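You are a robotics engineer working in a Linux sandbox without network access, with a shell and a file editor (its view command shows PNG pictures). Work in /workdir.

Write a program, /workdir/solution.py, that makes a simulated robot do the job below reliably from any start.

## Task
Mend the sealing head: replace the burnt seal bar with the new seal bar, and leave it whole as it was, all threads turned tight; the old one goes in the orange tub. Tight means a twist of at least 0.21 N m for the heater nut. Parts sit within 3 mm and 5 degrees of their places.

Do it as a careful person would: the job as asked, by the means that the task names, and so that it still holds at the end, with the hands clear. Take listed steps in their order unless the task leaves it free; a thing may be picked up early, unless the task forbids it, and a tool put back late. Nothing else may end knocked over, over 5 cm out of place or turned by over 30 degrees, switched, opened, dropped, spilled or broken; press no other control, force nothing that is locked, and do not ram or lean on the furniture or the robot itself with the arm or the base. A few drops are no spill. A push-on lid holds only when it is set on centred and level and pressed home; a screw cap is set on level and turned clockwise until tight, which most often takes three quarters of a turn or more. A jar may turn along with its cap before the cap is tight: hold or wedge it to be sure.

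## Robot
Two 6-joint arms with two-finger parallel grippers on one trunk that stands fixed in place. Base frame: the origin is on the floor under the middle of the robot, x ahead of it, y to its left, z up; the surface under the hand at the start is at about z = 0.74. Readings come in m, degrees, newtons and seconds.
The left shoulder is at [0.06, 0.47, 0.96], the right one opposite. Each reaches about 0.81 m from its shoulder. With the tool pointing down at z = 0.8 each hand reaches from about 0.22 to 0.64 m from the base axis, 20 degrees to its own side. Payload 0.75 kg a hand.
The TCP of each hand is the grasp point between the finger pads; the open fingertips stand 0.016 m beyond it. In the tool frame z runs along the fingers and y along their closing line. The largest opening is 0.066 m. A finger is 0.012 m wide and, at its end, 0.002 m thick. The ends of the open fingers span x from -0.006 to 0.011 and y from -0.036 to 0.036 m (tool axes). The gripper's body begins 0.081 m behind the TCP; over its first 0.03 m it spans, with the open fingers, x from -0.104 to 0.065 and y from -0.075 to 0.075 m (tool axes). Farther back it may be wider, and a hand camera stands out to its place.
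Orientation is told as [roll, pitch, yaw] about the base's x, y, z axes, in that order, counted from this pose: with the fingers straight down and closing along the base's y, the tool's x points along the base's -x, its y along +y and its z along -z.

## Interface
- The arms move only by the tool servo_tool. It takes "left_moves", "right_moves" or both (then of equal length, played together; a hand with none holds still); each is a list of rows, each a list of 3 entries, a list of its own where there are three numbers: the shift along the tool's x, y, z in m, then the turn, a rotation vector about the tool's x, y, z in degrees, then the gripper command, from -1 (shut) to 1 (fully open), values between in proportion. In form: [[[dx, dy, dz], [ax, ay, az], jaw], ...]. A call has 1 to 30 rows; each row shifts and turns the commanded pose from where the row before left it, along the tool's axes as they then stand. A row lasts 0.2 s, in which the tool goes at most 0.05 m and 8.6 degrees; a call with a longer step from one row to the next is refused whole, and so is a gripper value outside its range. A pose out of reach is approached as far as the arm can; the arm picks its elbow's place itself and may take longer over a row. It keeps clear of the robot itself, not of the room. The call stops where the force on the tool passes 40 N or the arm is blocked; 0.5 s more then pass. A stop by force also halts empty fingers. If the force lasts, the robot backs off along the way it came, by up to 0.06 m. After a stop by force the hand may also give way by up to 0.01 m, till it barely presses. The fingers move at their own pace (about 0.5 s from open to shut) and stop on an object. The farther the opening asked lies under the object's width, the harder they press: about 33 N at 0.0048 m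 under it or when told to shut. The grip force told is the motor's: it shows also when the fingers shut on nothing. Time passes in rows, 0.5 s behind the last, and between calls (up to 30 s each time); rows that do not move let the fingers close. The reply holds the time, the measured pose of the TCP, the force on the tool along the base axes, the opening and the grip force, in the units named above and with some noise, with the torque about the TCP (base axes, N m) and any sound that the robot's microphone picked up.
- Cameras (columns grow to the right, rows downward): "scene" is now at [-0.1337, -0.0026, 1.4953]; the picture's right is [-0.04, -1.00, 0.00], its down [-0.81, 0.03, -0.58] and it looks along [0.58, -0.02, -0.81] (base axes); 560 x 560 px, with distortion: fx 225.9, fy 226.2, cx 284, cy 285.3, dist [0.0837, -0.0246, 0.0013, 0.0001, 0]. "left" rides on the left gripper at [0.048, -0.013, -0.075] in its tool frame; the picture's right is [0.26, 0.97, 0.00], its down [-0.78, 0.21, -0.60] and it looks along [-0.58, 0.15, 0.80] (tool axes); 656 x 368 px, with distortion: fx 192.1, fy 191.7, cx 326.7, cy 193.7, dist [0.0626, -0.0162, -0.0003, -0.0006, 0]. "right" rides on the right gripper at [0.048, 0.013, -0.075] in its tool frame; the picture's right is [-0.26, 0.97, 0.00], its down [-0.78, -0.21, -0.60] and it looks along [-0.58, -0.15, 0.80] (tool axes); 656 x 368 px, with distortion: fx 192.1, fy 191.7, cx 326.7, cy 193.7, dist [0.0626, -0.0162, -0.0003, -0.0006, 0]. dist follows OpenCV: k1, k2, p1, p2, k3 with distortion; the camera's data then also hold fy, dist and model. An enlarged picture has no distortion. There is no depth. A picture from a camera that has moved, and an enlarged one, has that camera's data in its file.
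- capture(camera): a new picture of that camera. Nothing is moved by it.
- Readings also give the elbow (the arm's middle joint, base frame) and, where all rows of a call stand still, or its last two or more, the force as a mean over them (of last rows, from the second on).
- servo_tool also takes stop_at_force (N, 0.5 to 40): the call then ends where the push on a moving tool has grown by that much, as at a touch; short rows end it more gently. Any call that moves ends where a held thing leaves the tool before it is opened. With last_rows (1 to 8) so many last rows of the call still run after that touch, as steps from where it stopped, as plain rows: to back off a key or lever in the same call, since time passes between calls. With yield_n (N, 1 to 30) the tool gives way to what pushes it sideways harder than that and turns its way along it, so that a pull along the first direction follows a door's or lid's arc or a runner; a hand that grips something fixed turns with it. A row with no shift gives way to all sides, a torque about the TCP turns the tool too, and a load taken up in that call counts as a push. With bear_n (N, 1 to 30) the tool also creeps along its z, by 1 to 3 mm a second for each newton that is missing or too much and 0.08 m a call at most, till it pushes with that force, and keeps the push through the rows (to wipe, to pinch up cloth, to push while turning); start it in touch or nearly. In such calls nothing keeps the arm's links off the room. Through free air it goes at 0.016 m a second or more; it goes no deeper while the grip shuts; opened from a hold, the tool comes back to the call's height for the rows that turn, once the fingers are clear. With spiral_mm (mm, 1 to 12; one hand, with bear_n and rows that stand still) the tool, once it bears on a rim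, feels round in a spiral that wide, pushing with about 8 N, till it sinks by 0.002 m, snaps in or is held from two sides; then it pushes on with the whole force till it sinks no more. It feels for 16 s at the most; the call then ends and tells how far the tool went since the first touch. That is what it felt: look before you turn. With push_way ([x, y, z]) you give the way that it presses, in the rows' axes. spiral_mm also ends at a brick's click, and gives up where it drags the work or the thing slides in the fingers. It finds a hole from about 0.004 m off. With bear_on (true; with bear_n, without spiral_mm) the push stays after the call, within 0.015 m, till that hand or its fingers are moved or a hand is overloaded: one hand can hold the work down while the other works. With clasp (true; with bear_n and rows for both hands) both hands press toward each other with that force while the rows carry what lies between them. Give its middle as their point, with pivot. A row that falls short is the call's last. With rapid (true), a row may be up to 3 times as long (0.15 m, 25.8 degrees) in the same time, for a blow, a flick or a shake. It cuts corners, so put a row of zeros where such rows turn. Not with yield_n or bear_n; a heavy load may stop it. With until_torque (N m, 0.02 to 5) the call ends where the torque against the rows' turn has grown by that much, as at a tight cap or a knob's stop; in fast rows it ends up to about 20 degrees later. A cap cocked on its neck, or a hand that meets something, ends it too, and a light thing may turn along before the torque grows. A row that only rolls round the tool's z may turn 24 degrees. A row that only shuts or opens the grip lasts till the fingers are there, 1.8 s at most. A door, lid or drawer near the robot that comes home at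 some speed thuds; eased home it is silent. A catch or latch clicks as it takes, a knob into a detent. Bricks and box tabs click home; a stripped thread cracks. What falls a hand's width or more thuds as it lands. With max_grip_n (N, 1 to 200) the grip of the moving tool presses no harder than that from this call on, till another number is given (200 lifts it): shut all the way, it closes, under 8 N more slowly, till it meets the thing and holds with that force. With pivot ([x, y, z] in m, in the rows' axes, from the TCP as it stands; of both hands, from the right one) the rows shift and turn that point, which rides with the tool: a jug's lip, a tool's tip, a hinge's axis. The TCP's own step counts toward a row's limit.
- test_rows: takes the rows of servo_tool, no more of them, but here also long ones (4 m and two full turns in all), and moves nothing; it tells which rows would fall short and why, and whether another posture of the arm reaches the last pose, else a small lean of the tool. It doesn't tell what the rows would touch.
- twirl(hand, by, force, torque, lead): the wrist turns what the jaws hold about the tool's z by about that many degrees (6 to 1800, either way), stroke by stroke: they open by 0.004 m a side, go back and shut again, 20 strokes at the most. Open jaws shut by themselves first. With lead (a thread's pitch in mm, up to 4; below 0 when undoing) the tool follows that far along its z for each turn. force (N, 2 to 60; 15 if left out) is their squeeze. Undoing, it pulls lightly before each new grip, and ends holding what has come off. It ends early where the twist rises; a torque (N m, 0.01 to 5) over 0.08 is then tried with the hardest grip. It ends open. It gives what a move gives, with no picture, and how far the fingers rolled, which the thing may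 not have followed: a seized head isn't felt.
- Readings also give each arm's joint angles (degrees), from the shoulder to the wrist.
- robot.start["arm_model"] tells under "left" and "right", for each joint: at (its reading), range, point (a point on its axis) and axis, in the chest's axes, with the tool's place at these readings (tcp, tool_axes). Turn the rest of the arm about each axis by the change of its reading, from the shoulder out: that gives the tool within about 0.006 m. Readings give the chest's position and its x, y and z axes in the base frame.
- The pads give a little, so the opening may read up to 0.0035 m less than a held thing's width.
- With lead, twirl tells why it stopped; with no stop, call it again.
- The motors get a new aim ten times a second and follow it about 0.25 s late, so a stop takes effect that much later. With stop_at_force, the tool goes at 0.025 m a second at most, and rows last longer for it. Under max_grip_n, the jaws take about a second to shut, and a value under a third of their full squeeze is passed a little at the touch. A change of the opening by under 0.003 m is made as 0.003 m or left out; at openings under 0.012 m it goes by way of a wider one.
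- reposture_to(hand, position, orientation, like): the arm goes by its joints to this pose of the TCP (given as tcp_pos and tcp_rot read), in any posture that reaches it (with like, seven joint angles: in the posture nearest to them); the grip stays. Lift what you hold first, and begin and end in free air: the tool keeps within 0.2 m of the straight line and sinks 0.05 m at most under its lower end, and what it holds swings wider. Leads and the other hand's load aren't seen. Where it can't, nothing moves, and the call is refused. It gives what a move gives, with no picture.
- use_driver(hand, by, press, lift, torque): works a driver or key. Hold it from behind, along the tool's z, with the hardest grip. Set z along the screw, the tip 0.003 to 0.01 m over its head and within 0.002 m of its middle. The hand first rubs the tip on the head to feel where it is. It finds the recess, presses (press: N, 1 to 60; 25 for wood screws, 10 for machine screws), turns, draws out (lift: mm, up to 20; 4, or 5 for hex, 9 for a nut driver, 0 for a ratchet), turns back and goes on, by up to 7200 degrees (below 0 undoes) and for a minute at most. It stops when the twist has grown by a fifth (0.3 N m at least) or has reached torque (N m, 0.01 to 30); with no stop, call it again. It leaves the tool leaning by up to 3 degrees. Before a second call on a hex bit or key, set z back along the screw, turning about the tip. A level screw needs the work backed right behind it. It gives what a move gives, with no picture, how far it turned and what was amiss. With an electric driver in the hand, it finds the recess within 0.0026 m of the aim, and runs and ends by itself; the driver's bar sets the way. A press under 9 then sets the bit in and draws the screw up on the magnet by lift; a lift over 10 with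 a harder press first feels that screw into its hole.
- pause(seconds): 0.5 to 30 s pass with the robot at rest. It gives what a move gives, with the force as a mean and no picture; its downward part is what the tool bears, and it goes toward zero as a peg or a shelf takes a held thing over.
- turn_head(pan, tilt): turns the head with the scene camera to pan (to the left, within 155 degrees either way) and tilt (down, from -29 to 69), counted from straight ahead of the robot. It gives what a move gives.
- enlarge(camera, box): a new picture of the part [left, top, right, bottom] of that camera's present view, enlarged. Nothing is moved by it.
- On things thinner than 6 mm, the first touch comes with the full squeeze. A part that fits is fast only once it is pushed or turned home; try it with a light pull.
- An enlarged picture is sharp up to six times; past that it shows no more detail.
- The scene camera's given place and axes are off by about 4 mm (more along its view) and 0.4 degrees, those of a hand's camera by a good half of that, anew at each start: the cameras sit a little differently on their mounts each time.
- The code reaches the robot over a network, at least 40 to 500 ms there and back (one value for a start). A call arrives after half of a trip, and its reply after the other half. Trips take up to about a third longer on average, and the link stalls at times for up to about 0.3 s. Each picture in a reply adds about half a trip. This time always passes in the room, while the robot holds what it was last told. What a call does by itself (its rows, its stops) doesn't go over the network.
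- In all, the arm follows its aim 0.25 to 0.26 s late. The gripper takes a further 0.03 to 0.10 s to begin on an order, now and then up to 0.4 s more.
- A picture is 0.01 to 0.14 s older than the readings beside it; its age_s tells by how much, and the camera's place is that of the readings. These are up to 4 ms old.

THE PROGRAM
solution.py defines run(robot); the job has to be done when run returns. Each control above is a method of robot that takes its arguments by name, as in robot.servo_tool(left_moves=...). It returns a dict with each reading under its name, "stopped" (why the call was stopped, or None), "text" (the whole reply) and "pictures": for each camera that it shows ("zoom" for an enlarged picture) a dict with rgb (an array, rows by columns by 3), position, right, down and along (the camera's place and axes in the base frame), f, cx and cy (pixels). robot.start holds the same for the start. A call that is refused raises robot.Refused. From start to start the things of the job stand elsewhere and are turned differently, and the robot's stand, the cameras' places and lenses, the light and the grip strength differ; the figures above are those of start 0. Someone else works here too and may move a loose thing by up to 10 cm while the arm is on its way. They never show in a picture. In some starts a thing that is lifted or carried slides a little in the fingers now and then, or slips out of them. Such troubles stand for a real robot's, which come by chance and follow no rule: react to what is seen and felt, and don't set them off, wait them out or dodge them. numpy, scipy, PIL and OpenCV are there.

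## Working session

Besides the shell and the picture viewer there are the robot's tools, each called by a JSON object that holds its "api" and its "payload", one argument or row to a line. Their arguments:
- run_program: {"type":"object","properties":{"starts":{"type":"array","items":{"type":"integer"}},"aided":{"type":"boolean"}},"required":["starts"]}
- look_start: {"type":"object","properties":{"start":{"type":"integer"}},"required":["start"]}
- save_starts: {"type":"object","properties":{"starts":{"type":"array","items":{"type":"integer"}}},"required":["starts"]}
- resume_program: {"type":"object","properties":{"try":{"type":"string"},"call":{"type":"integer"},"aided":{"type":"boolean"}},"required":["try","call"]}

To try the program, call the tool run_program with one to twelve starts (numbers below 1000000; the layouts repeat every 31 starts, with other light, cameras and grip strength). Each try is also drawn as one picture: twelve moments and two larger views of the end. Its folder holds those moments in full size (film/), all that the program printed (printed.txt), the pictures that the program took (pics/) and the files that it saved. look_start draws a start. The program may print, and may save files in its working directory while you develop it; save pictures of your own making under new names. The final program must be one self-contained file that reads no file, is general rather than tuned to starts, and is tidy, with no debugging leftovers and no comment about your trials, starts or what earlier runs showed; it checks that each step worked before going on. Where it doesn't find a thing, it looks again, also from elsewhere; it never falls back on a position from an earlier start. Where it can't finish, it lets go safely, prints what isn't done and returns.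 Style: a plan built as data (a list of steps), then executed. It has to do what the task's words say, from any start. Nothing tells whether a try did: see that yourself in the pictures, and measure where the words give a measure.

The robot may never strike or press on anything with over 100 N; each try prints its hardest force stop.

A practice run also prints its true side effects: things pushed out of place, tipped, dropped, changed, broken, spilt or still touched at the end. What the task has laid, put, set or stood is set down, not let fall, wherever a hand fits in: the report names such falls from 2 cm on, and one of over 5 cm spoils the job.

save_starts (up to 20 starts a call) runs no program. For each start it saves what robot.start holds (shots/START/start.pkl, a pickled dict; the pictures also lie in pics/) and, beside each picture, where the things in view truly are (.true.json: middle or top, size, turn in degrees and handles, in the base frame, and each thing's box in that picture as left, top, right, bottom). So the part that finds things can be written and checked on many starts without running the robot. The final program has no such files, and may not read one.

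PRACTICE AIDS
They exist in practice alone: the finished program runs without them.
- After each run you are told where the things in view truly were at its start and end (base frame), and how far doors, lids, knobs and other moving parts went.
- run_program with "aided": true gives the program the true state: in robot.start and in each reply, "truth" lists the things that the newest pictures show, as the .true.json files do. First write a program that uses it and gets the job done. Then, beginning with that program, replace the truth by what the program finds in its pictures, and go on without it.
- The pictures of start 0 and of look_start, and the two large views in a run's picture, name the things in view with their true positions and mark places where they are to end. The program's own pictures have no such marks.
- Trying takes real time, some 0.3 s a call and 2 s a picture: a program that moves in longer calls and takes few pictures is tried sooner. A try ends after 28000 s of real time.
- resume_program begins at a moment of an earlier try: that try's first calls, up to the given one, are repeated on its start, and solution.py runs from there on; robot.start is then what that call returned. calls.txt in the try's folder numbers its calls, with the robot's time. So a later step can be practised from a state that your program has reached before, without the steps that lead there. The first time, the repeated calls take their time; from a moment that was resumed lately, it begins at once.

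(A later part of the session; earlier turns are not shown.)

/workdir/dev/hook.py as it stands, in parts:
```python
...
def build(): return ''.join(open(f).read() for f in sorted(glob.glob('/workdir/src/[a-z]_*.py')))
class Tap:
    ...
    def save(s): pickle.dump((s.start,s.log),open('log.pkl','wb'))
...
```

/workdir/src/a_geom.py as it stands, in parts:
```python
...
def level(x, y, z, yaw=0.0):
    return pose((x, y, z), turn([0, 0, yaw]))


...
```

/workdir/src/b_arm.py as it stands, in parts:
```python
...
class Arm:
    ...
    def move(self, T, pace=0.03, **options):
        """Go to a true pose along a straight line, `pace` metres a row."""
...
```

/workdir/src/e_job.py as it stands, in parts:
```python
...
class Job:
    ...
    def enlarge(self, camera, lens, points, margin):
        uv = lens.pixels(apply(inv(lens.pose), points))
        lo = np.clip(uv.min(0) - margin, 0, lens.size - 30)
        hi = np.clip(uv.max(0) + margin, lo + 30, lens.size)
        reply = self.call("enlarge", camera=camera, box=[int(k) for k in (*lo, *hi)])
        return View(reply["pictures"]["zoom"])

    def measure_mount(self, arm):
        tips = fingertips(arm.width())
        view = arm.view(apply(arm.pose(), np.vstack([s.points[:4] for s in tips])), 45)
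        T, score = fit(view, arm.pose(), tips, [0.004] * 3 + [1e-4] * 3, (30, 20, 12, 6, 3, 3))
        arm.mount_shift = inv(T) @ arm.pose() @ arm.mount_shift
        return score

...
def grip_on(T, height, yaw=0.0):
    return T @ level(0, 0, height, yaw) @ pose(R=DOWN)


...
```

View /workdir/start0/pics/000_scene.png

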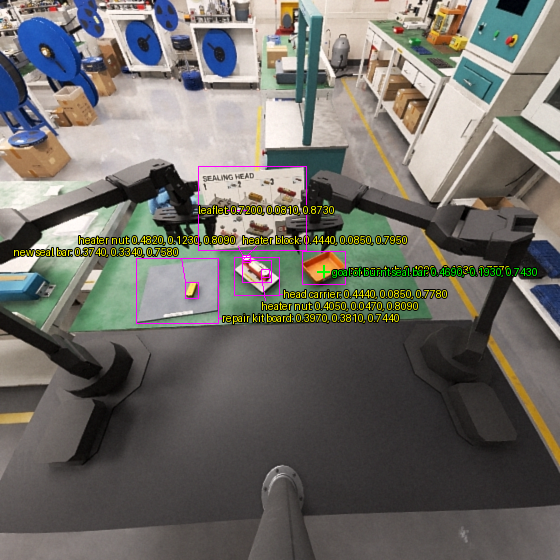

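```bash
cd /workdir; ls runs/016_start0 runs/016_start0/pics | head -120; cat runs/016_start0/printed.txt | tail -90; cat dev/lay.py dev/t14.py dev/mont.py dev/pl.py
```

```text
runs/016_start0:
calls.txt
film
film.png
log.pkl
pics
printed.txt
solution.py
v069.jpg
v071.jpg
v115.jpg
v117.jpg
v127.jpg
v130.jpg
v132.jpg
v134.jpg
v136.jpg
v149.jpg
v151.jpg
v153.jpg
v155.jpg
v157.jpg
v160.jpg

runs/016_start0/pics:
083_zoom.json
083_zoom.png
089_zoom.json
089_zoom.png
094_zoom.json
094_zoom.png
096_zoom.json
096_zoom.png
140_zoom.json
140_zoom.png
145_zoom.json
145_zoom.png
150_zoom.json
150_zoom.png
152_zoom.json
152_zoom.png
158_zoom.json
158_zoom.png
164_zoom.json
164_zoom.png
167_zoom.json
167_zoom.png
169_zoom.json
169_zoom.png
172_zoom.json
172_zoom.png
174_zoom.json
174_zoom.png
179_zoom.json
179_zoom.png
185_zoom.json
185_zoom.png
188_zoom.json
188_zoom.png
191_zoom.json
191_zoom.png
193_zoom.json
193_zoom.png
195_zoom.json
195_zoom.png
197_zoom.json
197_zoom.png
201_zoom.json
201_zoom.png
203_zoom.json
203_zoom.png
204_zoom.json
204_zoom.png
settled 29 p [348.46  68.8  822.24] err [ 0.29  0.76 -1.76  0.04 -0.01 -0.14] q6 -36.5 F [-0.8, 1.1, 2.5] Tz -0.02 w 0.0376 0.2
stroke 31 p [349.25  72.55 821.64]  q6 159.0 F [0.5, 1.1, 2.1] Tz -0.06 w 0.0284 33.0
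corr 33 p [348.48  70.46 825.  ] err [-1.55  0.44 -0.04  0.04  0.27 -0.94] q6 -160.2 F [-0.7, -0.8, -4.8] Tz -0.04 w 0.0383 0.1
stroke 35 p [349.36  70.96 826.28]  q6 158.9 F [1.1, -0.2, -5.0] Tz -0.04 w 0.0284 33.0
stroke 38 p [349.45  71.7  827.11]  q6 159.5 F [0.2, 0.8, -2.6] Tz -0.07 w 0.0284 33.0
stroke 41 p [349.4   71.73 828.25]  q6 159.2 F [-0.1, 0.1, -0.6] Tz -0.09 w 0.0284 33.1
stroke 44 p [349.57  71.21 830.15]  q6 159.6 F [-1.0, 0.2, -1.1] Tz -0.08 w 0.0284 32.8
stroke 47 p [349.64  71.91 830.42]  q6 159.0 F [-2.4, 2.5, -2.6] Tz -0.06 w 0.0284 32.9
corr 49 p [350.8   73.33 828.74] err [ 0.43  0.11 -0.26  0.03  0.04 -0.59] q6 -160.1 F [-1.8, 1.4, 1.1] Tz -0.01 w 0.0383 0.1
stroke 51 p [349.74  72.2  830.94]  q6 159.0 F [-1.0, 0.7, -1.7] Tz -0.05 w 0.0284 32.6
stroke 54 p [350.01  72.64 831.58]  q6 159.3 F [-0.5, -3.1, -2.2] Tz -0.03 w 0.0281 33.1
corr 56 p [351.32  73.64 829.25] err [ 0.35 -0.29  0.25 -0.08  0.05  0.02] q6 -160.3 F [-0.9, 3.5, 1.4] Tz 0.01 w 0.0383 0.1
stroke 58 p [350.47  72.7  830.26]  q6 159.0 F [0.2, -0.9, -3.3] Tz 0.02 w 0.0284 33.2
lifted 59 p [350.85  73.83 853.26] err [0.38 1.13 1.   0.29 0.11 0.86] q6 159.7 F [0.7, -0.7, -4.6] Tz 0.02 w 0.0284 33.4
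   true [('heater nut', [0.352, 0.077, 0.842], 125.0, 4), ('heater nut', [0.346, -0.032, 0.809], -93.0, 0), ('head carri', [0.348, 0.022, 0.778], -93.0, 0)]
parked 62 p [451.84 149.51 762.99] err [ 1.84 -0.49  2.73 -0.01  0.2  -0.2 ] q6 38.8 F [0.9, -0.5, 2.4] Tz 0.04 w 0.0284 33.0
open 63 p [451.14 150.11 761.38] err [ 1.14  0.11  1.12  0.1   0.3  -0.19] q6 38.8 F [-0.2, 0.1, 2.8] Tz -0.03 w 0.0452 0.0
   true [('heater nut', [0.451, 0.155, 0.749], 19.0, 0), ('heater nut', [0.346, -0.032, 0.809], -93.0, 0)]
  fit 69 0.70 [-7.52  5.7  -2.58] [ 0.95 -0.93 -4.2 ]
  fit 71 0.71 [0.05 0.84 0.05] [0.19 0.09 0.07]
[ 0.85 -1.18  1.77 -1.42 -0.61  3.73]
down 72 p [346.53 -35.3  824.47] err [ 0.3   0.69  0.47  0.02 -0.15  0.25] q6 -27.7 F [0.3, 1.7, 2.2] Tz 0.01 w 0.038 0.0
settled 72 p [346.53 -35.3  824.47] err [ 0.3   0.69  0.47  0.02 -0.15  0.25] q6 -27.7 F [0.3, 1.7, 2.2] Tz 0.01 w 0.038 0.0
stroke 74 p [344.98 -37.69 824.65]  q6 -158.9 F [-4.4, -7.5, 2.5] Tz -0.09 w 0.0284 33.2
stroke 77 p [346.5  -36.32 826.42]  q6 -158.9 F [0.4, -0.9, -0.3] Tz -0.04 w 0.0284 33.1
stroke 80 p [346.19 -36.59 829.1 ]  q6 -158.8 F [0.3, 1.8, -2.2] Tz -0.06 w 0.0284 32.8
corr 82 p [345.23 -35.01 828.31] err [ 0.53  0.89  1.67  0.25 -0.15 -1.01] q6 160.5 F [2.0, 2.0, 3.1] Tz 0.0 w 0.0383 0.1
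stroke 84 p [346.29 -36.42 828.68]  q6 -158.6 F [-1.3, -3.2, -7.3] Tz -0.03 w 0.0284 33.0
corr 86 p [344.4  -35.93 827.98] err [-0.01 -0.64  0.45  0.04 -0.21 -0.61] q6 160.3 F [1.2, 2.6, 3.1] Tz -0.03 w 0.0386 0.1
stroke 88 p [345.57 -37.04 828.86]  q6 -158.7 F [3.4, 2.3, -0.5] Tz -0.08 w 0.0284 33.0
corr 90 p [344.9  -35.54 830.15] err [ 0.53  1.18  1.72  0.36 -0.18 -0.51] q6 160.3 F [-1.4, -1.8, 1.4] Tz -0.01 w 0.0386 0.0
stroke 92 p [345.26 -36.83 831.23]  q6 -158.7 F [0.3, -1.9, -3.2] Tz -0.02 w 0.0284 33.4
corr 94 p [344.06 -36.72 831.23] err [-0.51 -0.39  2.23 -0.09  0.13 -0.6 ] q6 160.4 F [-1.1, -2.3, 1.7] Tz 0.03 w 0.0386 0.0
stroke 96 p [344.44 -37.11 833.79]  q6 -158.5 F [-0.4, -2.5, -1.4] Tz -0.01 w 0.0284 32.3
corr 98 p [343.68 -35.63 832.79] err [-0.29  0.48  3.79  0.17 -0.14 -0.31] q6 160.6 F [1.9, 2.1, 2.0] Tz -0.01 w 0.0383 0.0
stroke 100 p [343.75 -36.4  834.37]  q6 -158.6 F [-1.3, -2.8, -3.1] Tz 0.0 w 0.0284 33.2
corr 102 p [343.38 -35.6  832.6 ] err [-0.49  0.    3.6   0.01  0.1  -0.61] q6 160.7 F [-1.2, -2.2, 1.9] Tz 0.04 w 0.0383 0.0
stroke 104 p [343.85 -36.29 835.05]  q6 -158.5 F [1.6, 1.9, -0.5] Tz 0.01 w 0.0281 32.8
lifted 105 p [343.32 -35.69 860.47] err [-0.54  0.6   3.42 -0.2   0.13 -0.51] q6 -158.1 F [-0.4, -1.4, -5.6] Tz 0.04 w 0.0281 33.2
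   true [('heater nut', [0.451, 0.155, 0.749], 19.0, 0), ('heater nut', [0.344, -0.031, 0.844], 64.0, 3), ('head carri', [0.347, 0.022, 0.778], -93.0, 0)]
parked 108 p [ 328.22 -188.22  767.71] err [-1.78  1.78  2.66  0.1  -0.2  -0.7 ] q6 50.9 F [0.0, 0.7, 8.6] Tz -0.05 w 0.0281 32.7
open 109 p [ 328.64 -187.73  767.61] err [-1.36  2.27  2.56  0.29 -0.32 -0.8 ] q6 50.8 F [3.1, 2.9, 0.6] Tz -0.01 w 0.0452 0.0
   true [('heater nut', [0.451, 0.155, 0.749], 19.0, 0), ('heater nut', [0.331, -0.181, 0.749], -156.0, 0)]
  fit 115 0.70 [-2.02 -0.68  0.38] [-0.23 -0.35 -0.89]
  fit 117 0.74 [1.06 0.57 0.71] [ 0.16 -0.24 -0.1 ]
settled 119 p [349.13  22.07 800.93] err [ 0.2   0.06 -1.07 -0.08 -0.26 -0.17] q6 -23.3 F [-1.0, -0.8, 0.2] Tz 0.0 w 0.0502 0.1
shut 120 p [348.92  21.55 800.13] err [-0.01 -0.46 -1.87 -0.08 -0.26  0.02] q6 -23.5 F [-1.3, -3.9, 4.1] Tz -0.08 w 0.0294 33.2
lifted 121 p [348.2   20.23 836.89] err [ -0.72  -1.32 -13.25  -1.18   0.98  -0.03] q6 -23.6 F [0.9, -1.3, -6.4] Tz -0.01 w 0.0294 33.4
   true [('heater blo', [0.346, 0.021, 0.832], -93.0, 2), ('head carri', [0.347, 0.022, 0.778], -93.0, 0), ('burnt seal', [0.347, 0.022, 0.772], -93.0, 0)]
parked 124 p [ 324.77 -308.86  761.85] err [-5.23  1.14  2.85  0.45  0.24 -0.3 ] q6 -55.9 F [-5.4, -2.8, 0.5] Tz -0.06 w 0.0294 33.2
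  fit 127 0.71 [ 0.88 -6.08  2.94] [-2.35  0.58 -0.66]
   true [('heater blo', [0.329, -0.306, 0.753], -90.0, 0)]
[[-0.01  1.    0.04  0.32]
 [-1.   -0.01 -0.01 -0.31]
 [-0.01 -0.04  1.    0.74]
 [ 0.    0.    0.    1.  ]]
  fit 130 0.72 [ 1.61  0.67 -0.33] [-0.16 -0.3  -0.23]
  fit 132 0.72 [-1.12  0.59 -0.1 ] [-0.24  0.12 -0.18]
  fit 134 0.76 [ 1.01 -1.94 -0.37] [-0.79  0.7   0.21]
  fit 136 0.77 [-1.1   0.07  0.4 ] [-0.13  0.38 -0.08]
settled 138 p [354.48  17.22 785.99] err [ 0.72 -0.24  1.99  0.17 -0.12 -0.29] q6 -23.9 F [1.1, 0.7, 1.8] Tz 0.0 w 0.036 0.0
shut 139 p [353.58  17.14 784.  ] err [-0.18 -0.31 -0.   -0.01  0.01 -0.29] q6 -23.9 F [-0.3, -1.7, 6.8] Tz 0.01 w 0.0234 32.4
lifted 140 p [353.91  16.36 839.65] err [ 0.32 -0.78 -9.35 -0.74  0.5   0.03] q6 -24.1 F [-0.8, -0.5, -6.9] Tz 0.04 w 0.0234 32.8
   true [('head carri', [0.348, 0.022, 0.778], -93.0, 0), ('burnt seal', [0.348, 0.021, 0.828], -93.0, 1)]
tub 143 p [ 466.1  -192.01  766.98] err [-2.9   0.99  2.98  0.4   0.22  0.02] q6 -81.4 F [-0.5, -1.1, 12.5] Tz -0.03 w 0.0234 32.6
  fit 149 0.77 [ 1.37  1.9  -0.07] [ 0.17 -0.09 -0.24]
  fit 151 0.70 [-1.06  0.11  0.18] [ 0.32 -0.51  0.13]
  fit 153 0.60 [ 0.8  -1.95 -0.41] [-0.37  0.21  0.23]
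  fit 155 0.75 [-0.66  0.23 -0.1 ] [-0.33  0.25 -0.16]
  fit 157 0.75 [0.51 1.93 0.5 ] [ 0.04 -0.31 -0.12]
  fit 160 0.65 [ 1.28 -1.55  0.07] [ 0.06 -0.07  0.24]
import json,numpy as np
def truth(i):
    d={}
    for c in('scene','left','right'):
        for t in json.load(open(f'/workdir/shots/{i}/pics/000_{c}.true.json'))['things']:
            if 'centre' in t: d.setdefault(t['name'],t)
    return d
if __name__=='__main__':
  import pickle
  for i in range(31):
    d=truth(i);s=pickle.load(open(f'/workdir/shots/{i}/start.pkl','rb'))
    S={h:np.array(s['arm_model'][h]['point'][1])[:2]+s['chest position'][:2] for h in('left','right')}
    D=lambda p,h:np.linalg.norm(np.array(p[:2])-S[h])
    c=d['head carrier'];a=np.radians(c['yaw']);n=[np.array(c['centre'][:2])+k*.054*np.array([np.cos(a),np.sin(a)]) for k in(-1,1)]
    b=d.get('new seal bar');t=d.get('orange tub');l=d.get('leaflet');k=d.get('repair kit board')
    f=lambda t:'%5.2f %5.2f %4d'%(*t['centre'][:2],t['yaw']) if t else '-'
    print('%2d'%i,'H',f(c),'L %.2f %.2f R %.2f %.2f'%(*[D(p,h) for h in S for p in n],),'| bar',f(b),b and 'z%.3f t%d L%.2f R%.2f'%(b['centre'][2],b['tilt'],D(b['centre'],'left'),D(b['centre'],'right')),'| tub',f(t),t and 'R%.2f'%D(t['centre'],'right'),'| lf',f(l),'| kit',f(k),S['left'].round(3))
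import sys;sys.path.insert(0,'/workdir/dev')
from job import *
from mont import mont
from lay import truth
ims=[]
for i in map(int,sys.argv[1:]):
    s=pickle.load(open(f'shots/{i}/start.pkl','rb'));v=View(s['pictures']['scene'])
    res=.0025;xs=np.arange(.9,.1,-res);ys=np.arange(.65,-.65,-res);Y_,X_=np.meshgrid(ys,xs)
    uv=v.proj(ap(inv(v.T),np.stack([X_,Y_,X_*0+.74],-1))).astype(np.float32);im=cv2.remap(v.rgb,uv[...,0],uv[...,1],cv2.INTER_CUBIC)
    px=lambda p:(int((.65-p[1])/res),int((.9-p[0])/res))
    for y in(.47,-.47):
        for r in(.56,.67): cv2.circle(im,px((.06,y)),int(r/res),(255,255,255) if r<.6 else (255,0,255),1)
    for x in np.arange(.2,.9,.1): cv2.putText(im,'%.1f'%x,px((x,.65)),0,.35,(255,255,0));cv2.line(im,px((x,.65)),px((x,.58)),(255,255,0))
    cv2.putText(im,str(i),(250,15),0,.5,(255,255,0));ims.append(im)
mont(ims,'dev/a.png',3,520,320)
import sys
from PIL import Image,ImageDraw
def mont(files,out,cols=3,w=656,h=400,labels=None):
    rows=(len(files)+cols-1)//cols
    W=Image.new('RGB',(cols*w,rows*h))
    for i,f in enumerate(files):
        im=Image.open(f) if isinstance(f,str) else Image.fromarray(f)
        k=min(w/im.width,h/im.height);im=im.resize((int(im.width*k),int(im.height*k)),Image.LANCZOS)
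        W.paste(im,((i%cols)*w,(i//cols)*h))
        lab=labels[i] if labels else (f.split('/')[-1] if isinstance(f,str) else str(i))
        ImageDraw.Draw(W).text(((i%cols)*w+3,(i//cols)*h+3),lab,fill=(255,255,0))
    W.save(out)
if __name__=='__main__':
    mont(sys.argv[5:],sys.argv[1],int(sys.argv[2]),int(sys.argv[3]),int(sys.argv[4]))
import sys,pickle,glob
d=glob.glob(f'/workdir/runs/{sys.argv[1]}*')[0];st,L=pickle.load(open(d+'/log.pkl','rb'))
for i in range(int(sys.argv[2])-1,min(len(L),int(sys.argv[3]))):
    n,kw,r=L[i]
    h='left' if 'left_moves' in kw or kw.get('hand')=='left' else 'right'
    if isinstance(r,str) or 'left_tcp_pos' not in r: print(i+1,n,kw);continue
    m=kw.get(h+'_moves',[[0,0,0]])
    print(i+1,h[0],len(m),'jaw%.2f'%m[-1][2],r['time_s'],r[h+'_tcp_pos'],r[h+'_tcp_rot'],r[h+'_joint angles'][6],r[h+'_contact_force'],r[h+'_wrist_torque'][2],r[h+'_grip_width'],(r['stopped'] or '')[:60],r.get('sound',''))
```

```bash
cd /workdir; python3 dev/lay.py; python3 dev/mont.py dev/a.png 3 600 400 runs/016_start0/v130.jpg runs/016_start0/v149.jpg runs/016_start0/v155.jpg runs/016_start0/pics/203_zoom.png runs/016_start0/pics/204_zoom.png runs/016_start0/pics/179_zoom.png
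```

```text
 0 H  0.44  0.09 -135 L 0.55 0.55 R 0.73 0.62 | bar  0.37  0.33   -7 z0.758 t0 L0.34 R0.86 | tub  0.47 -0.19  -61 R0.49 | lf  0.72  0.08  -84 | kit  0.40  0.38  -83 [0.06 0.47]
 1 H  0.40  0.03  -50 L 0.50 0.61 R 0.62 0.59 | bar  0.34  0.33  146 z0.754 t26 L0.31 R0.85 | tub  0.46 -0.21  -94 R0.48 | lf - | kit - [0.06 0.47]
 2 H  0.50  0.13  -20 L 0.51 0.61 R 0.73 0.76 | bar  0.43  0.38   81 z0.758 t0 L0.38 R0.93 | tub  0.45 -0.19 -102 R0.48 | lf - | kit  0.46  0.42 -100 [0.06 0.47]
 3 H  0.38  0.09  -38 L 0.44 0.55 R 0.65 0.64 | bar  0.40  0.29 -113 z0.758 t0 L0.38 R0.83 | tub  0.39 -0.21  -94 R0.42 | lf  0.70  0.06  -78 | kit  0.37  0.39  -95 [0.06 0.47]
 4 H  0.38  0.04 -114 L 0.51 0.56 R 0.65 0.55 | bar  0.29  0.31   39 z0.758 t0 L0.28 R0.81 | tub  0.40 -0.24  -87 R0.41 | lf  0.68  0.05  -95 | kit  0.41  0.38  -87 [0.06 0.47]
 5 H  0.33 -0.09 -105 L 0.59 0.67 R 0.52 0.42 | bar  0.46  0.20  -35 z0.758 t0 L0.48 R0.78 | tub  0.34 -0.30 -101 R0.33 | lf  0.69  0.06  -90 | kit  0.37  0.33  -86 [0.06 0.47]
 6 H  0.45 -0.09 -100 L 0.64 0.72 R 0.59 0.50 | bar  0.31  0.14 -101 z0.756 t11 L0.42 R0.66 | tub  0.41 -0.32  -66 R0.38 | lf  0.72  0.00  -98 | kit  0.40  0.29  -90 [0.06 0.47]
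 7 H  0.39 -0.02  -82 L 0.54 0.64 R 0.60 0.52 | bar  0.47  0.21   62 z0.758 t0 L0.49 R0.79 | tub  0.45 -0.34  -96 R0.41 | lf - | kit  0.49  0.30  -86 [0.06 0.47]
 8 H  0.35 -0.04  -70 L 0.54 0.64 R 0.55 0.49 | bar  0.36  0.27  -49 z0.758 t0 L0.36 R0.80 | tub  0.42 -0.30  -55 R0.40 | lf  0.72 -0.03  -88 | kit  0.43  0.27  -85 [0.06 0.47]
 9 H  0.41 -0.07  -40 L 0.59 0.69 R 0.54 0.54 | bar  0.45  0.12   24 z0.750 t0 L0.52 R0.71 | tub  0.35 -0.32  -67 R0.33 | lf - | kit  0.34  0.31  -88 [0.06 0.47]
10 H  0.48  0.06  -90 L 0.55 0.63 R 0.72 0.64 | bar  0.34  0.37 -130 z0.758 t0 L0.30 R0.89 | tub  0.48 -0.23  -99 R0.48 | lf - | kit  0.44  0.38  -95 [0.06 0.47]
11 H  0.52  0.13  -53 L 0.52 0.62 R 0.77 0.74 | bar  0.38  0.20   60 z0.750 t0 L0.42 R0.74 | tub  0.45 -0.23 -113 R0.46 | lf - | kit  0.46  0.39  -93 [0.06 0.47]
12 H  0.47  0.07  -70 L 0.52 0.62 R 0.71 0.65 | bar  0.33  0.23  -39 z0.750 t0 L0.36 R0.75 | tub  0.47 -0.24 -108 R0.47 | lf - | kit  0.51  0.33  -90 [0.06 0.47]
13 H  0.38 -0.02  -96 L 0.54 0.63 R 0.60 0.50 | bar  0.48  0.22    2 z0.758 t0 L0.49 R0.80 | tub  0.41 -0.32  -94 R0.39 | lf - | kit  0.44  0.28  -80 [0.06 0.47]
14 H  0.44 -0.10 -121 L 0.66 0.71 R 0.58 0.48 | bar  0.44  0.16  -51 z0.758 t0 L0.49 R0.74 | tub  0.39 -0.32 -116 R0.36 | lf  0.66  0.00  -86 | kit  0.40  0.28  -91 [0.06 0.47]
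15 H  0.34 -0.02  -90 L 0.52 0.62 R 0.58 0.49 | bar  0.33  0.24   30 z0.758 t0 L0.36 R0.76 | tub  0.43 -0.29  -56 R0.41 | lf - | kit  0.43  0.32  -88 [0.06 0.47]
16 H  0.45  0.04  -59 L 0.52 0.63 R 0.67 0.63 | bar  0.31  0.20  144 z0.750 t0 L0.37 R0.71 | tub  0.39 -0.22 -114 R0.42 | lf - | kit  0.44  0.45  -82 [0.06 0.47]
17 H  0.35 -0.09  -57 L 0.57 0.68 R 0.50 0.46 | bar  0.54  0.02  175 z0.750 t0 L0.66 R0.68 | tub  0.47 -0.32 -111 R0.44 | lf  0.74 -0.03  -97 | kit  0.41  0.25  -87 [0.06 0.47]
18 H  0.43 -0.08 -122 L 0.64 0.68 R 0.60 0.49 | bar  0.31  0.22 -110 z0.758 t0 L0.35 R0.73 | tub  0.42 -0.32  -62 R0.39 | lf  0.74 -0.06  -75 | kit  0.43  0.28  -98 [0.06 0.47]
19 H  0.40 -0.08  -72 L 0.60 0.70 R 0.54 0.49 | bar  0.52  0.10    4 z0.750 t0 L0.59 R0.73 | tub  0.39 -0.33  -68 R0.36 | lf  0.69 -0.05  -94 | kit  0.39  0.29  -93 [0.06 0.47]
20 H  0.33  0.10 -113 L 0.44 0.49 R 0.68 0.58 | bar  0.34  0.30  -87 z0.758 t0 L0.32 R0.82 | tub  0.36 -0.22  -90 R0.39 | lf  0.67  0.09  -91 | kit  0.37  0.39  -96 [0.06 0.47]
21 H  0.38 -0.12 -158 L 0.68 0.67 R 0.52 0.43 | bar  0.30  0.24   43 z0.758 t0 L0.33 R0.75 | tub  0.44 -0.32  -80 R0.41 | lf  0.72 -0.04  -98 | kit  0.41  0.29  -92 [0.06 0.47]
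22 H  0.47  0.11 -101 L 0.52 0.57 R 0.76 0.67 | bar  0.32  0.45 -143 z0.758 t0 L0.26 R0.96 | tub  0.41 -0.16  -72 R0.47 | lf - | kit  0.38  0.42  -94 [0.06 0.47]
23 H  0.43 -0.12  -83 L 0.65 0.75 R 0.54 0.48 | bar  0.46  0.20   10 z0.758 t0 L0.48 R0.78 | tub  0.47 -0.31  -94 R0.44 | lf - | kit  0.50  0.30  -96 [0.06 0.47]
24 H  0.36 -0.06 -116 L 0.58 0.64 R 0.56 0.46 | bar  0.42  0.20   20 z0.758 t0 L0.45 R0.77 | tub  0.36 -0.30  -83 R0.35 | lf  0.69  0.00  -92 | kit  0.39  0.28 -101 [0.06 0.47]
25 H  0.42 -0.08  -77 L 0.61 0.71 R 0.56 0.50 | bar  0.36  0.18 -144 z0.757 t15 L0.41 R0.72 | tub  0.47 -0.28  -80 R0.45 | lf - | kit  0.50  0.30  -92 [0.06 0.47]
26 H  0.38 -0.00 -115 L 0.54 0.60 R 0.62 0.51 | bar  0.50  0.11  114 z0.750 t0 L0.57 R0.73 | tub  0.34 -0.25  -64 R0.36 | lf  0.68  0.03  -82 | kit  0.39  0.34  -91 [0.06 0.47]
27 H  0.45  0.06  -71 L 0.52 0.61 R 0.69 0.63 | bar  0.62  0.10 -148 z0.750 t0 L0.67 R0.80 | tub  0.51 -0.22 -106 R0.52 | lf - | kit - [0.06 0.47]
28 H  0.52 -0.12 -128 L 0.74 0.77 R 0.62 0.52 | bar  0.56  0.13   34 z0.750 t0 L0.61 R0.78 | tub  0.45 -0.33  -90 R0.42 | lf  0.74 -0.01  -90 | kit  0.47  0.30  -80 [0.06 0.47]
29 H  0.46  0.08 -156 L 0.58 0.54 R 0.73 0.63 | bar  0.61  0.18   37 z0.756 t13 L0.62 R0.85 | tub  0.53 -0.28  -91 R0.50 | lf - | kit - [0.06 0.47]
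30 H  0.40 -0.11 -115 L 0.64 0.70 R 0.55 0.45 | bar  0.43  0.09 -101 z0.750 t0 L0.53 R0.67 | tub  0.38 -0.30  -90 R0.36 | lf  0.67 -0.04  -73 | kit  0.36  0.29  -92 [0.06 0.47]
```

View /workdir/dev/a.png

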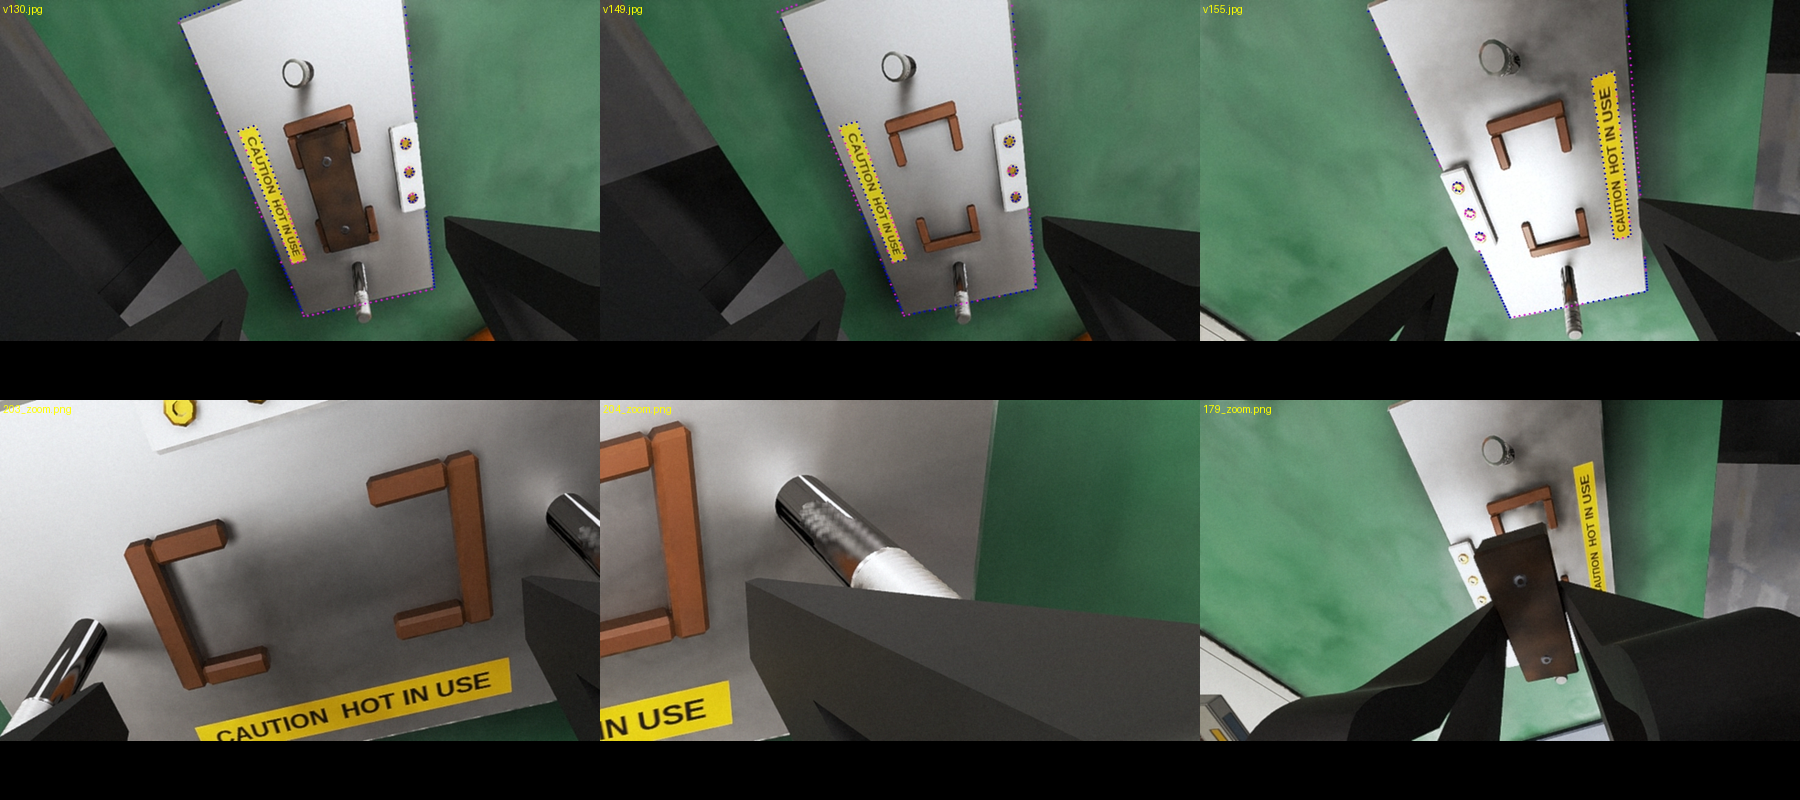

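```bash
cd /workdir; python3 dev/mont.py dev/a.png 3 600 400 runs/016_start0/pics/083_zoom.png runs/016_start0/pics/089_zoom.png runs/016_start0/pics/140_zoom.png runs/016_start0/pics/145_zoom.png runs/016_start0/pics/158_zoom.png runs/016_start0/v127.jpg runs/016_start0/v069.jpg runs/016_start0/v117.jpg runs/016_start0/pics/185_zoom.png
python3 - <<'E'
import pickle,numpy as np
s=pickle.load(open('/workdir/shots/0/start.pkl','rb'))
for h in ('left','right'):
    print(s['arm_model'][h]['range']);print(np.round(s['arm_model'][h]['point'],3))
print([k for k in s])
E
```

```text
[[-175.0, 175.0], [-104.0, 70.0], [0.0, 0.0], [2.0, 178.0], [-175.0, 175.0], [-105.0, 126.0], [-175.0, 175.0]]
[[ 0.06   0.47  -0.048]
 [ 0.06   0.47   0.   ]
 [ 0.06   0.47   0.   ]
 [ 0.126  0.414  0.293]
 [ 0.279  0.286  0.278]
 [ 0.355  0.222  0.27 ]
 [ 0.354  0.223  0.165]]
[[-175.0, 175.0], [-104.0, 70.0], [0.0, 0.0], [2.0, 178.0], [-175.0, 175.0], [-105.0, 126.0], [-175.0, 175.0]]
[[ 0.06  -0.47  -0.048]
 [ 0.06  -0.47   0.   ]
 [ 0.06  -0.47   0.   ]
 [ 0.159 -0.339  0.258]
 [ 0.28  -0.179  0.251]
 [ 0.34  -0.1    0.248]
 [ 0.339 -0.101  0.143]]
['stopped', 'text', 'time_s', 'left_tcp_pos', 'left_tcp_rot', 'left_contact_force', 'left_wrist_torque', 'left_grip_width', 'left_grasp_force', 'left_joint angles', 'left_elbow', 'right_tcp_pos', 'right_tcp_rot', 'right_contact_force', 'right_wrist_torque', 'right_grip_width', 'right_grasp_force', 'right_joint angles', 'right_elbow', 'chest position', 'chest axes', 'head pan, tilt', 'pictures', 'arm_model']
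```

View /workdir/dev/a.png

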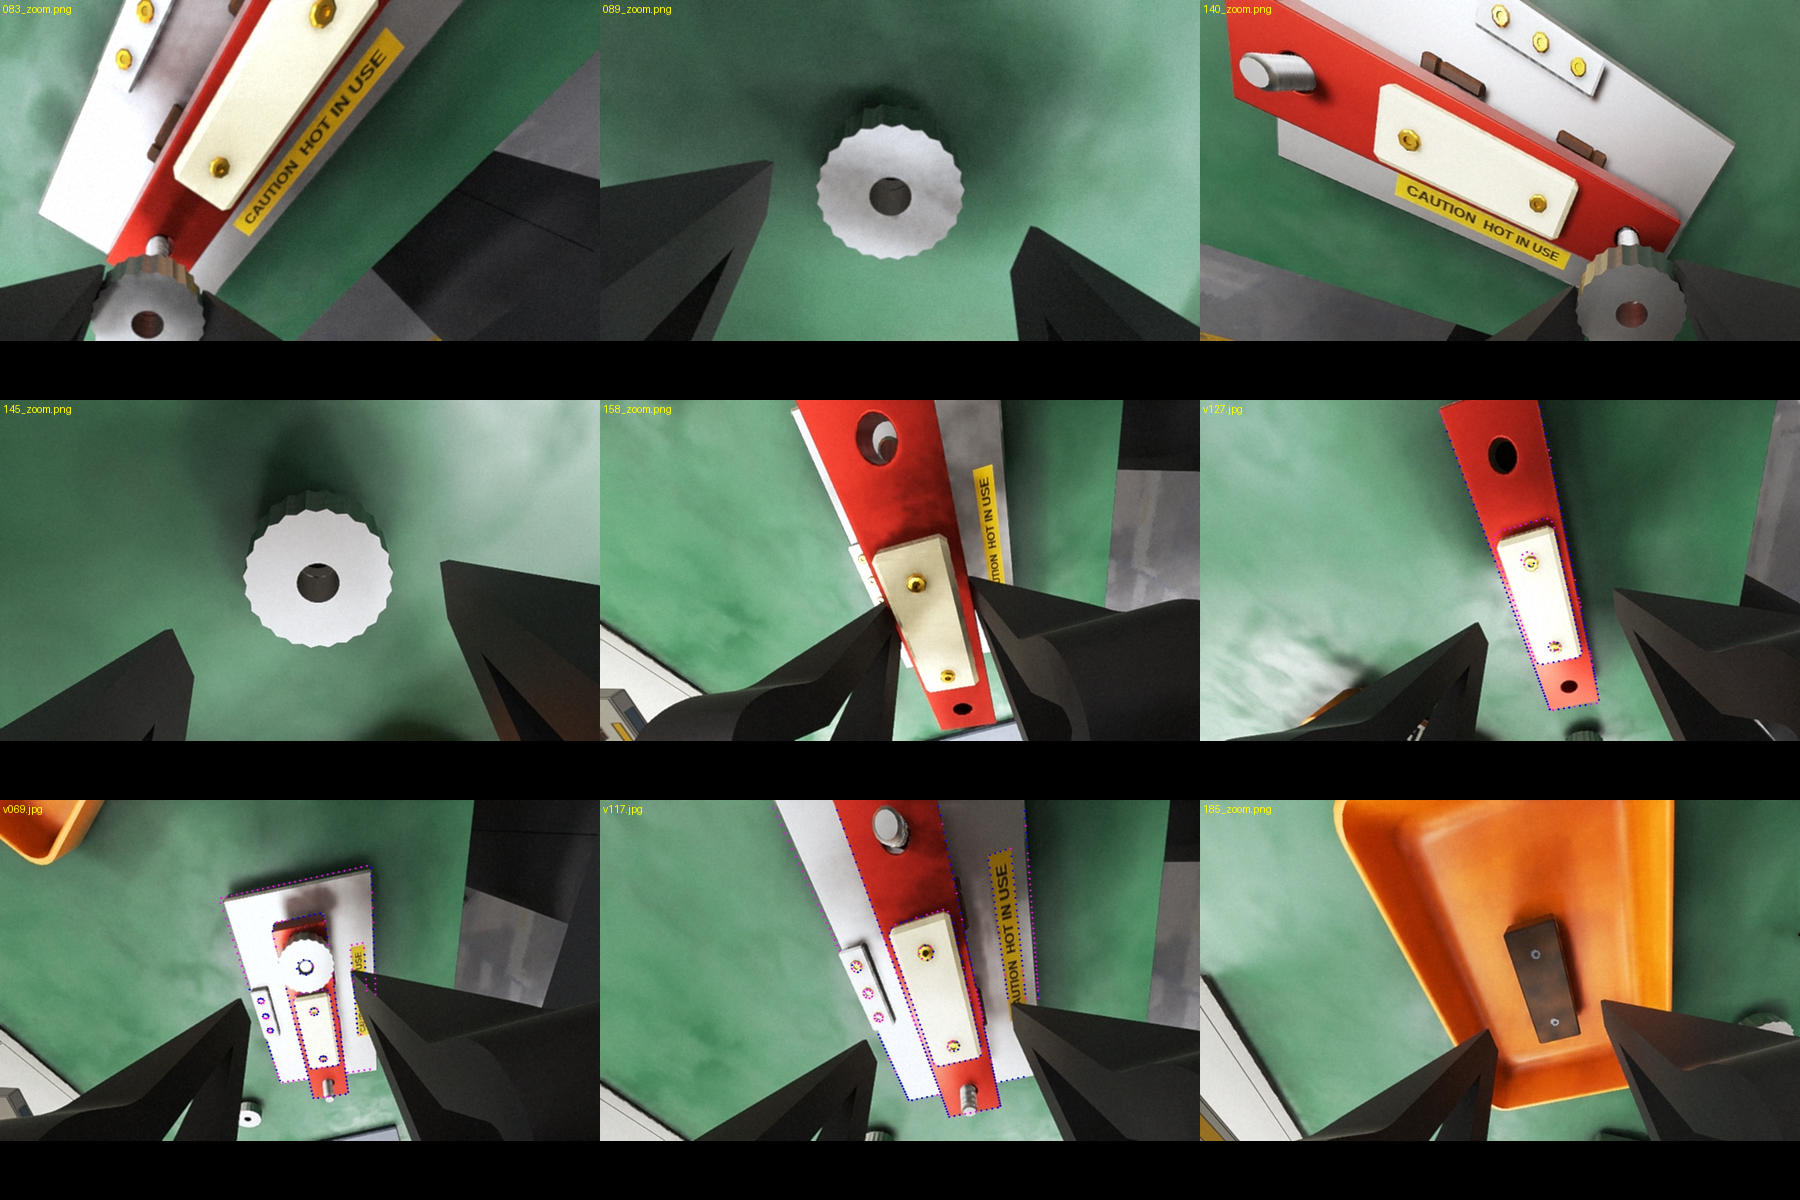

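```bash
cd /workdir; cat > solution.py <<'E'
import sys;sys.path.insert(0,'/workdir/dev')
from hook import *
exec(build())
def run(robot):
    tap=Tap(robot);job=Job(tap);L,R=job.arms.values()
    try:
        for a,y in((L,.42),(R,-.42)):
            T=grip_on(level(.3,y,0),.95);a.move(T);print(job.measure_mount(a),a.mount_shift[:3,3]*1000)
        for y in (-.36,0,.36):
            v=job.enlarge("scene",job.lens,box(.28,(y-.19,y+.19),(TABLE,TABLE+.05))+[.47,0,0],4);print(v.size,v.f)
    finally: tap.save()
E
```

```text
(no output)
```

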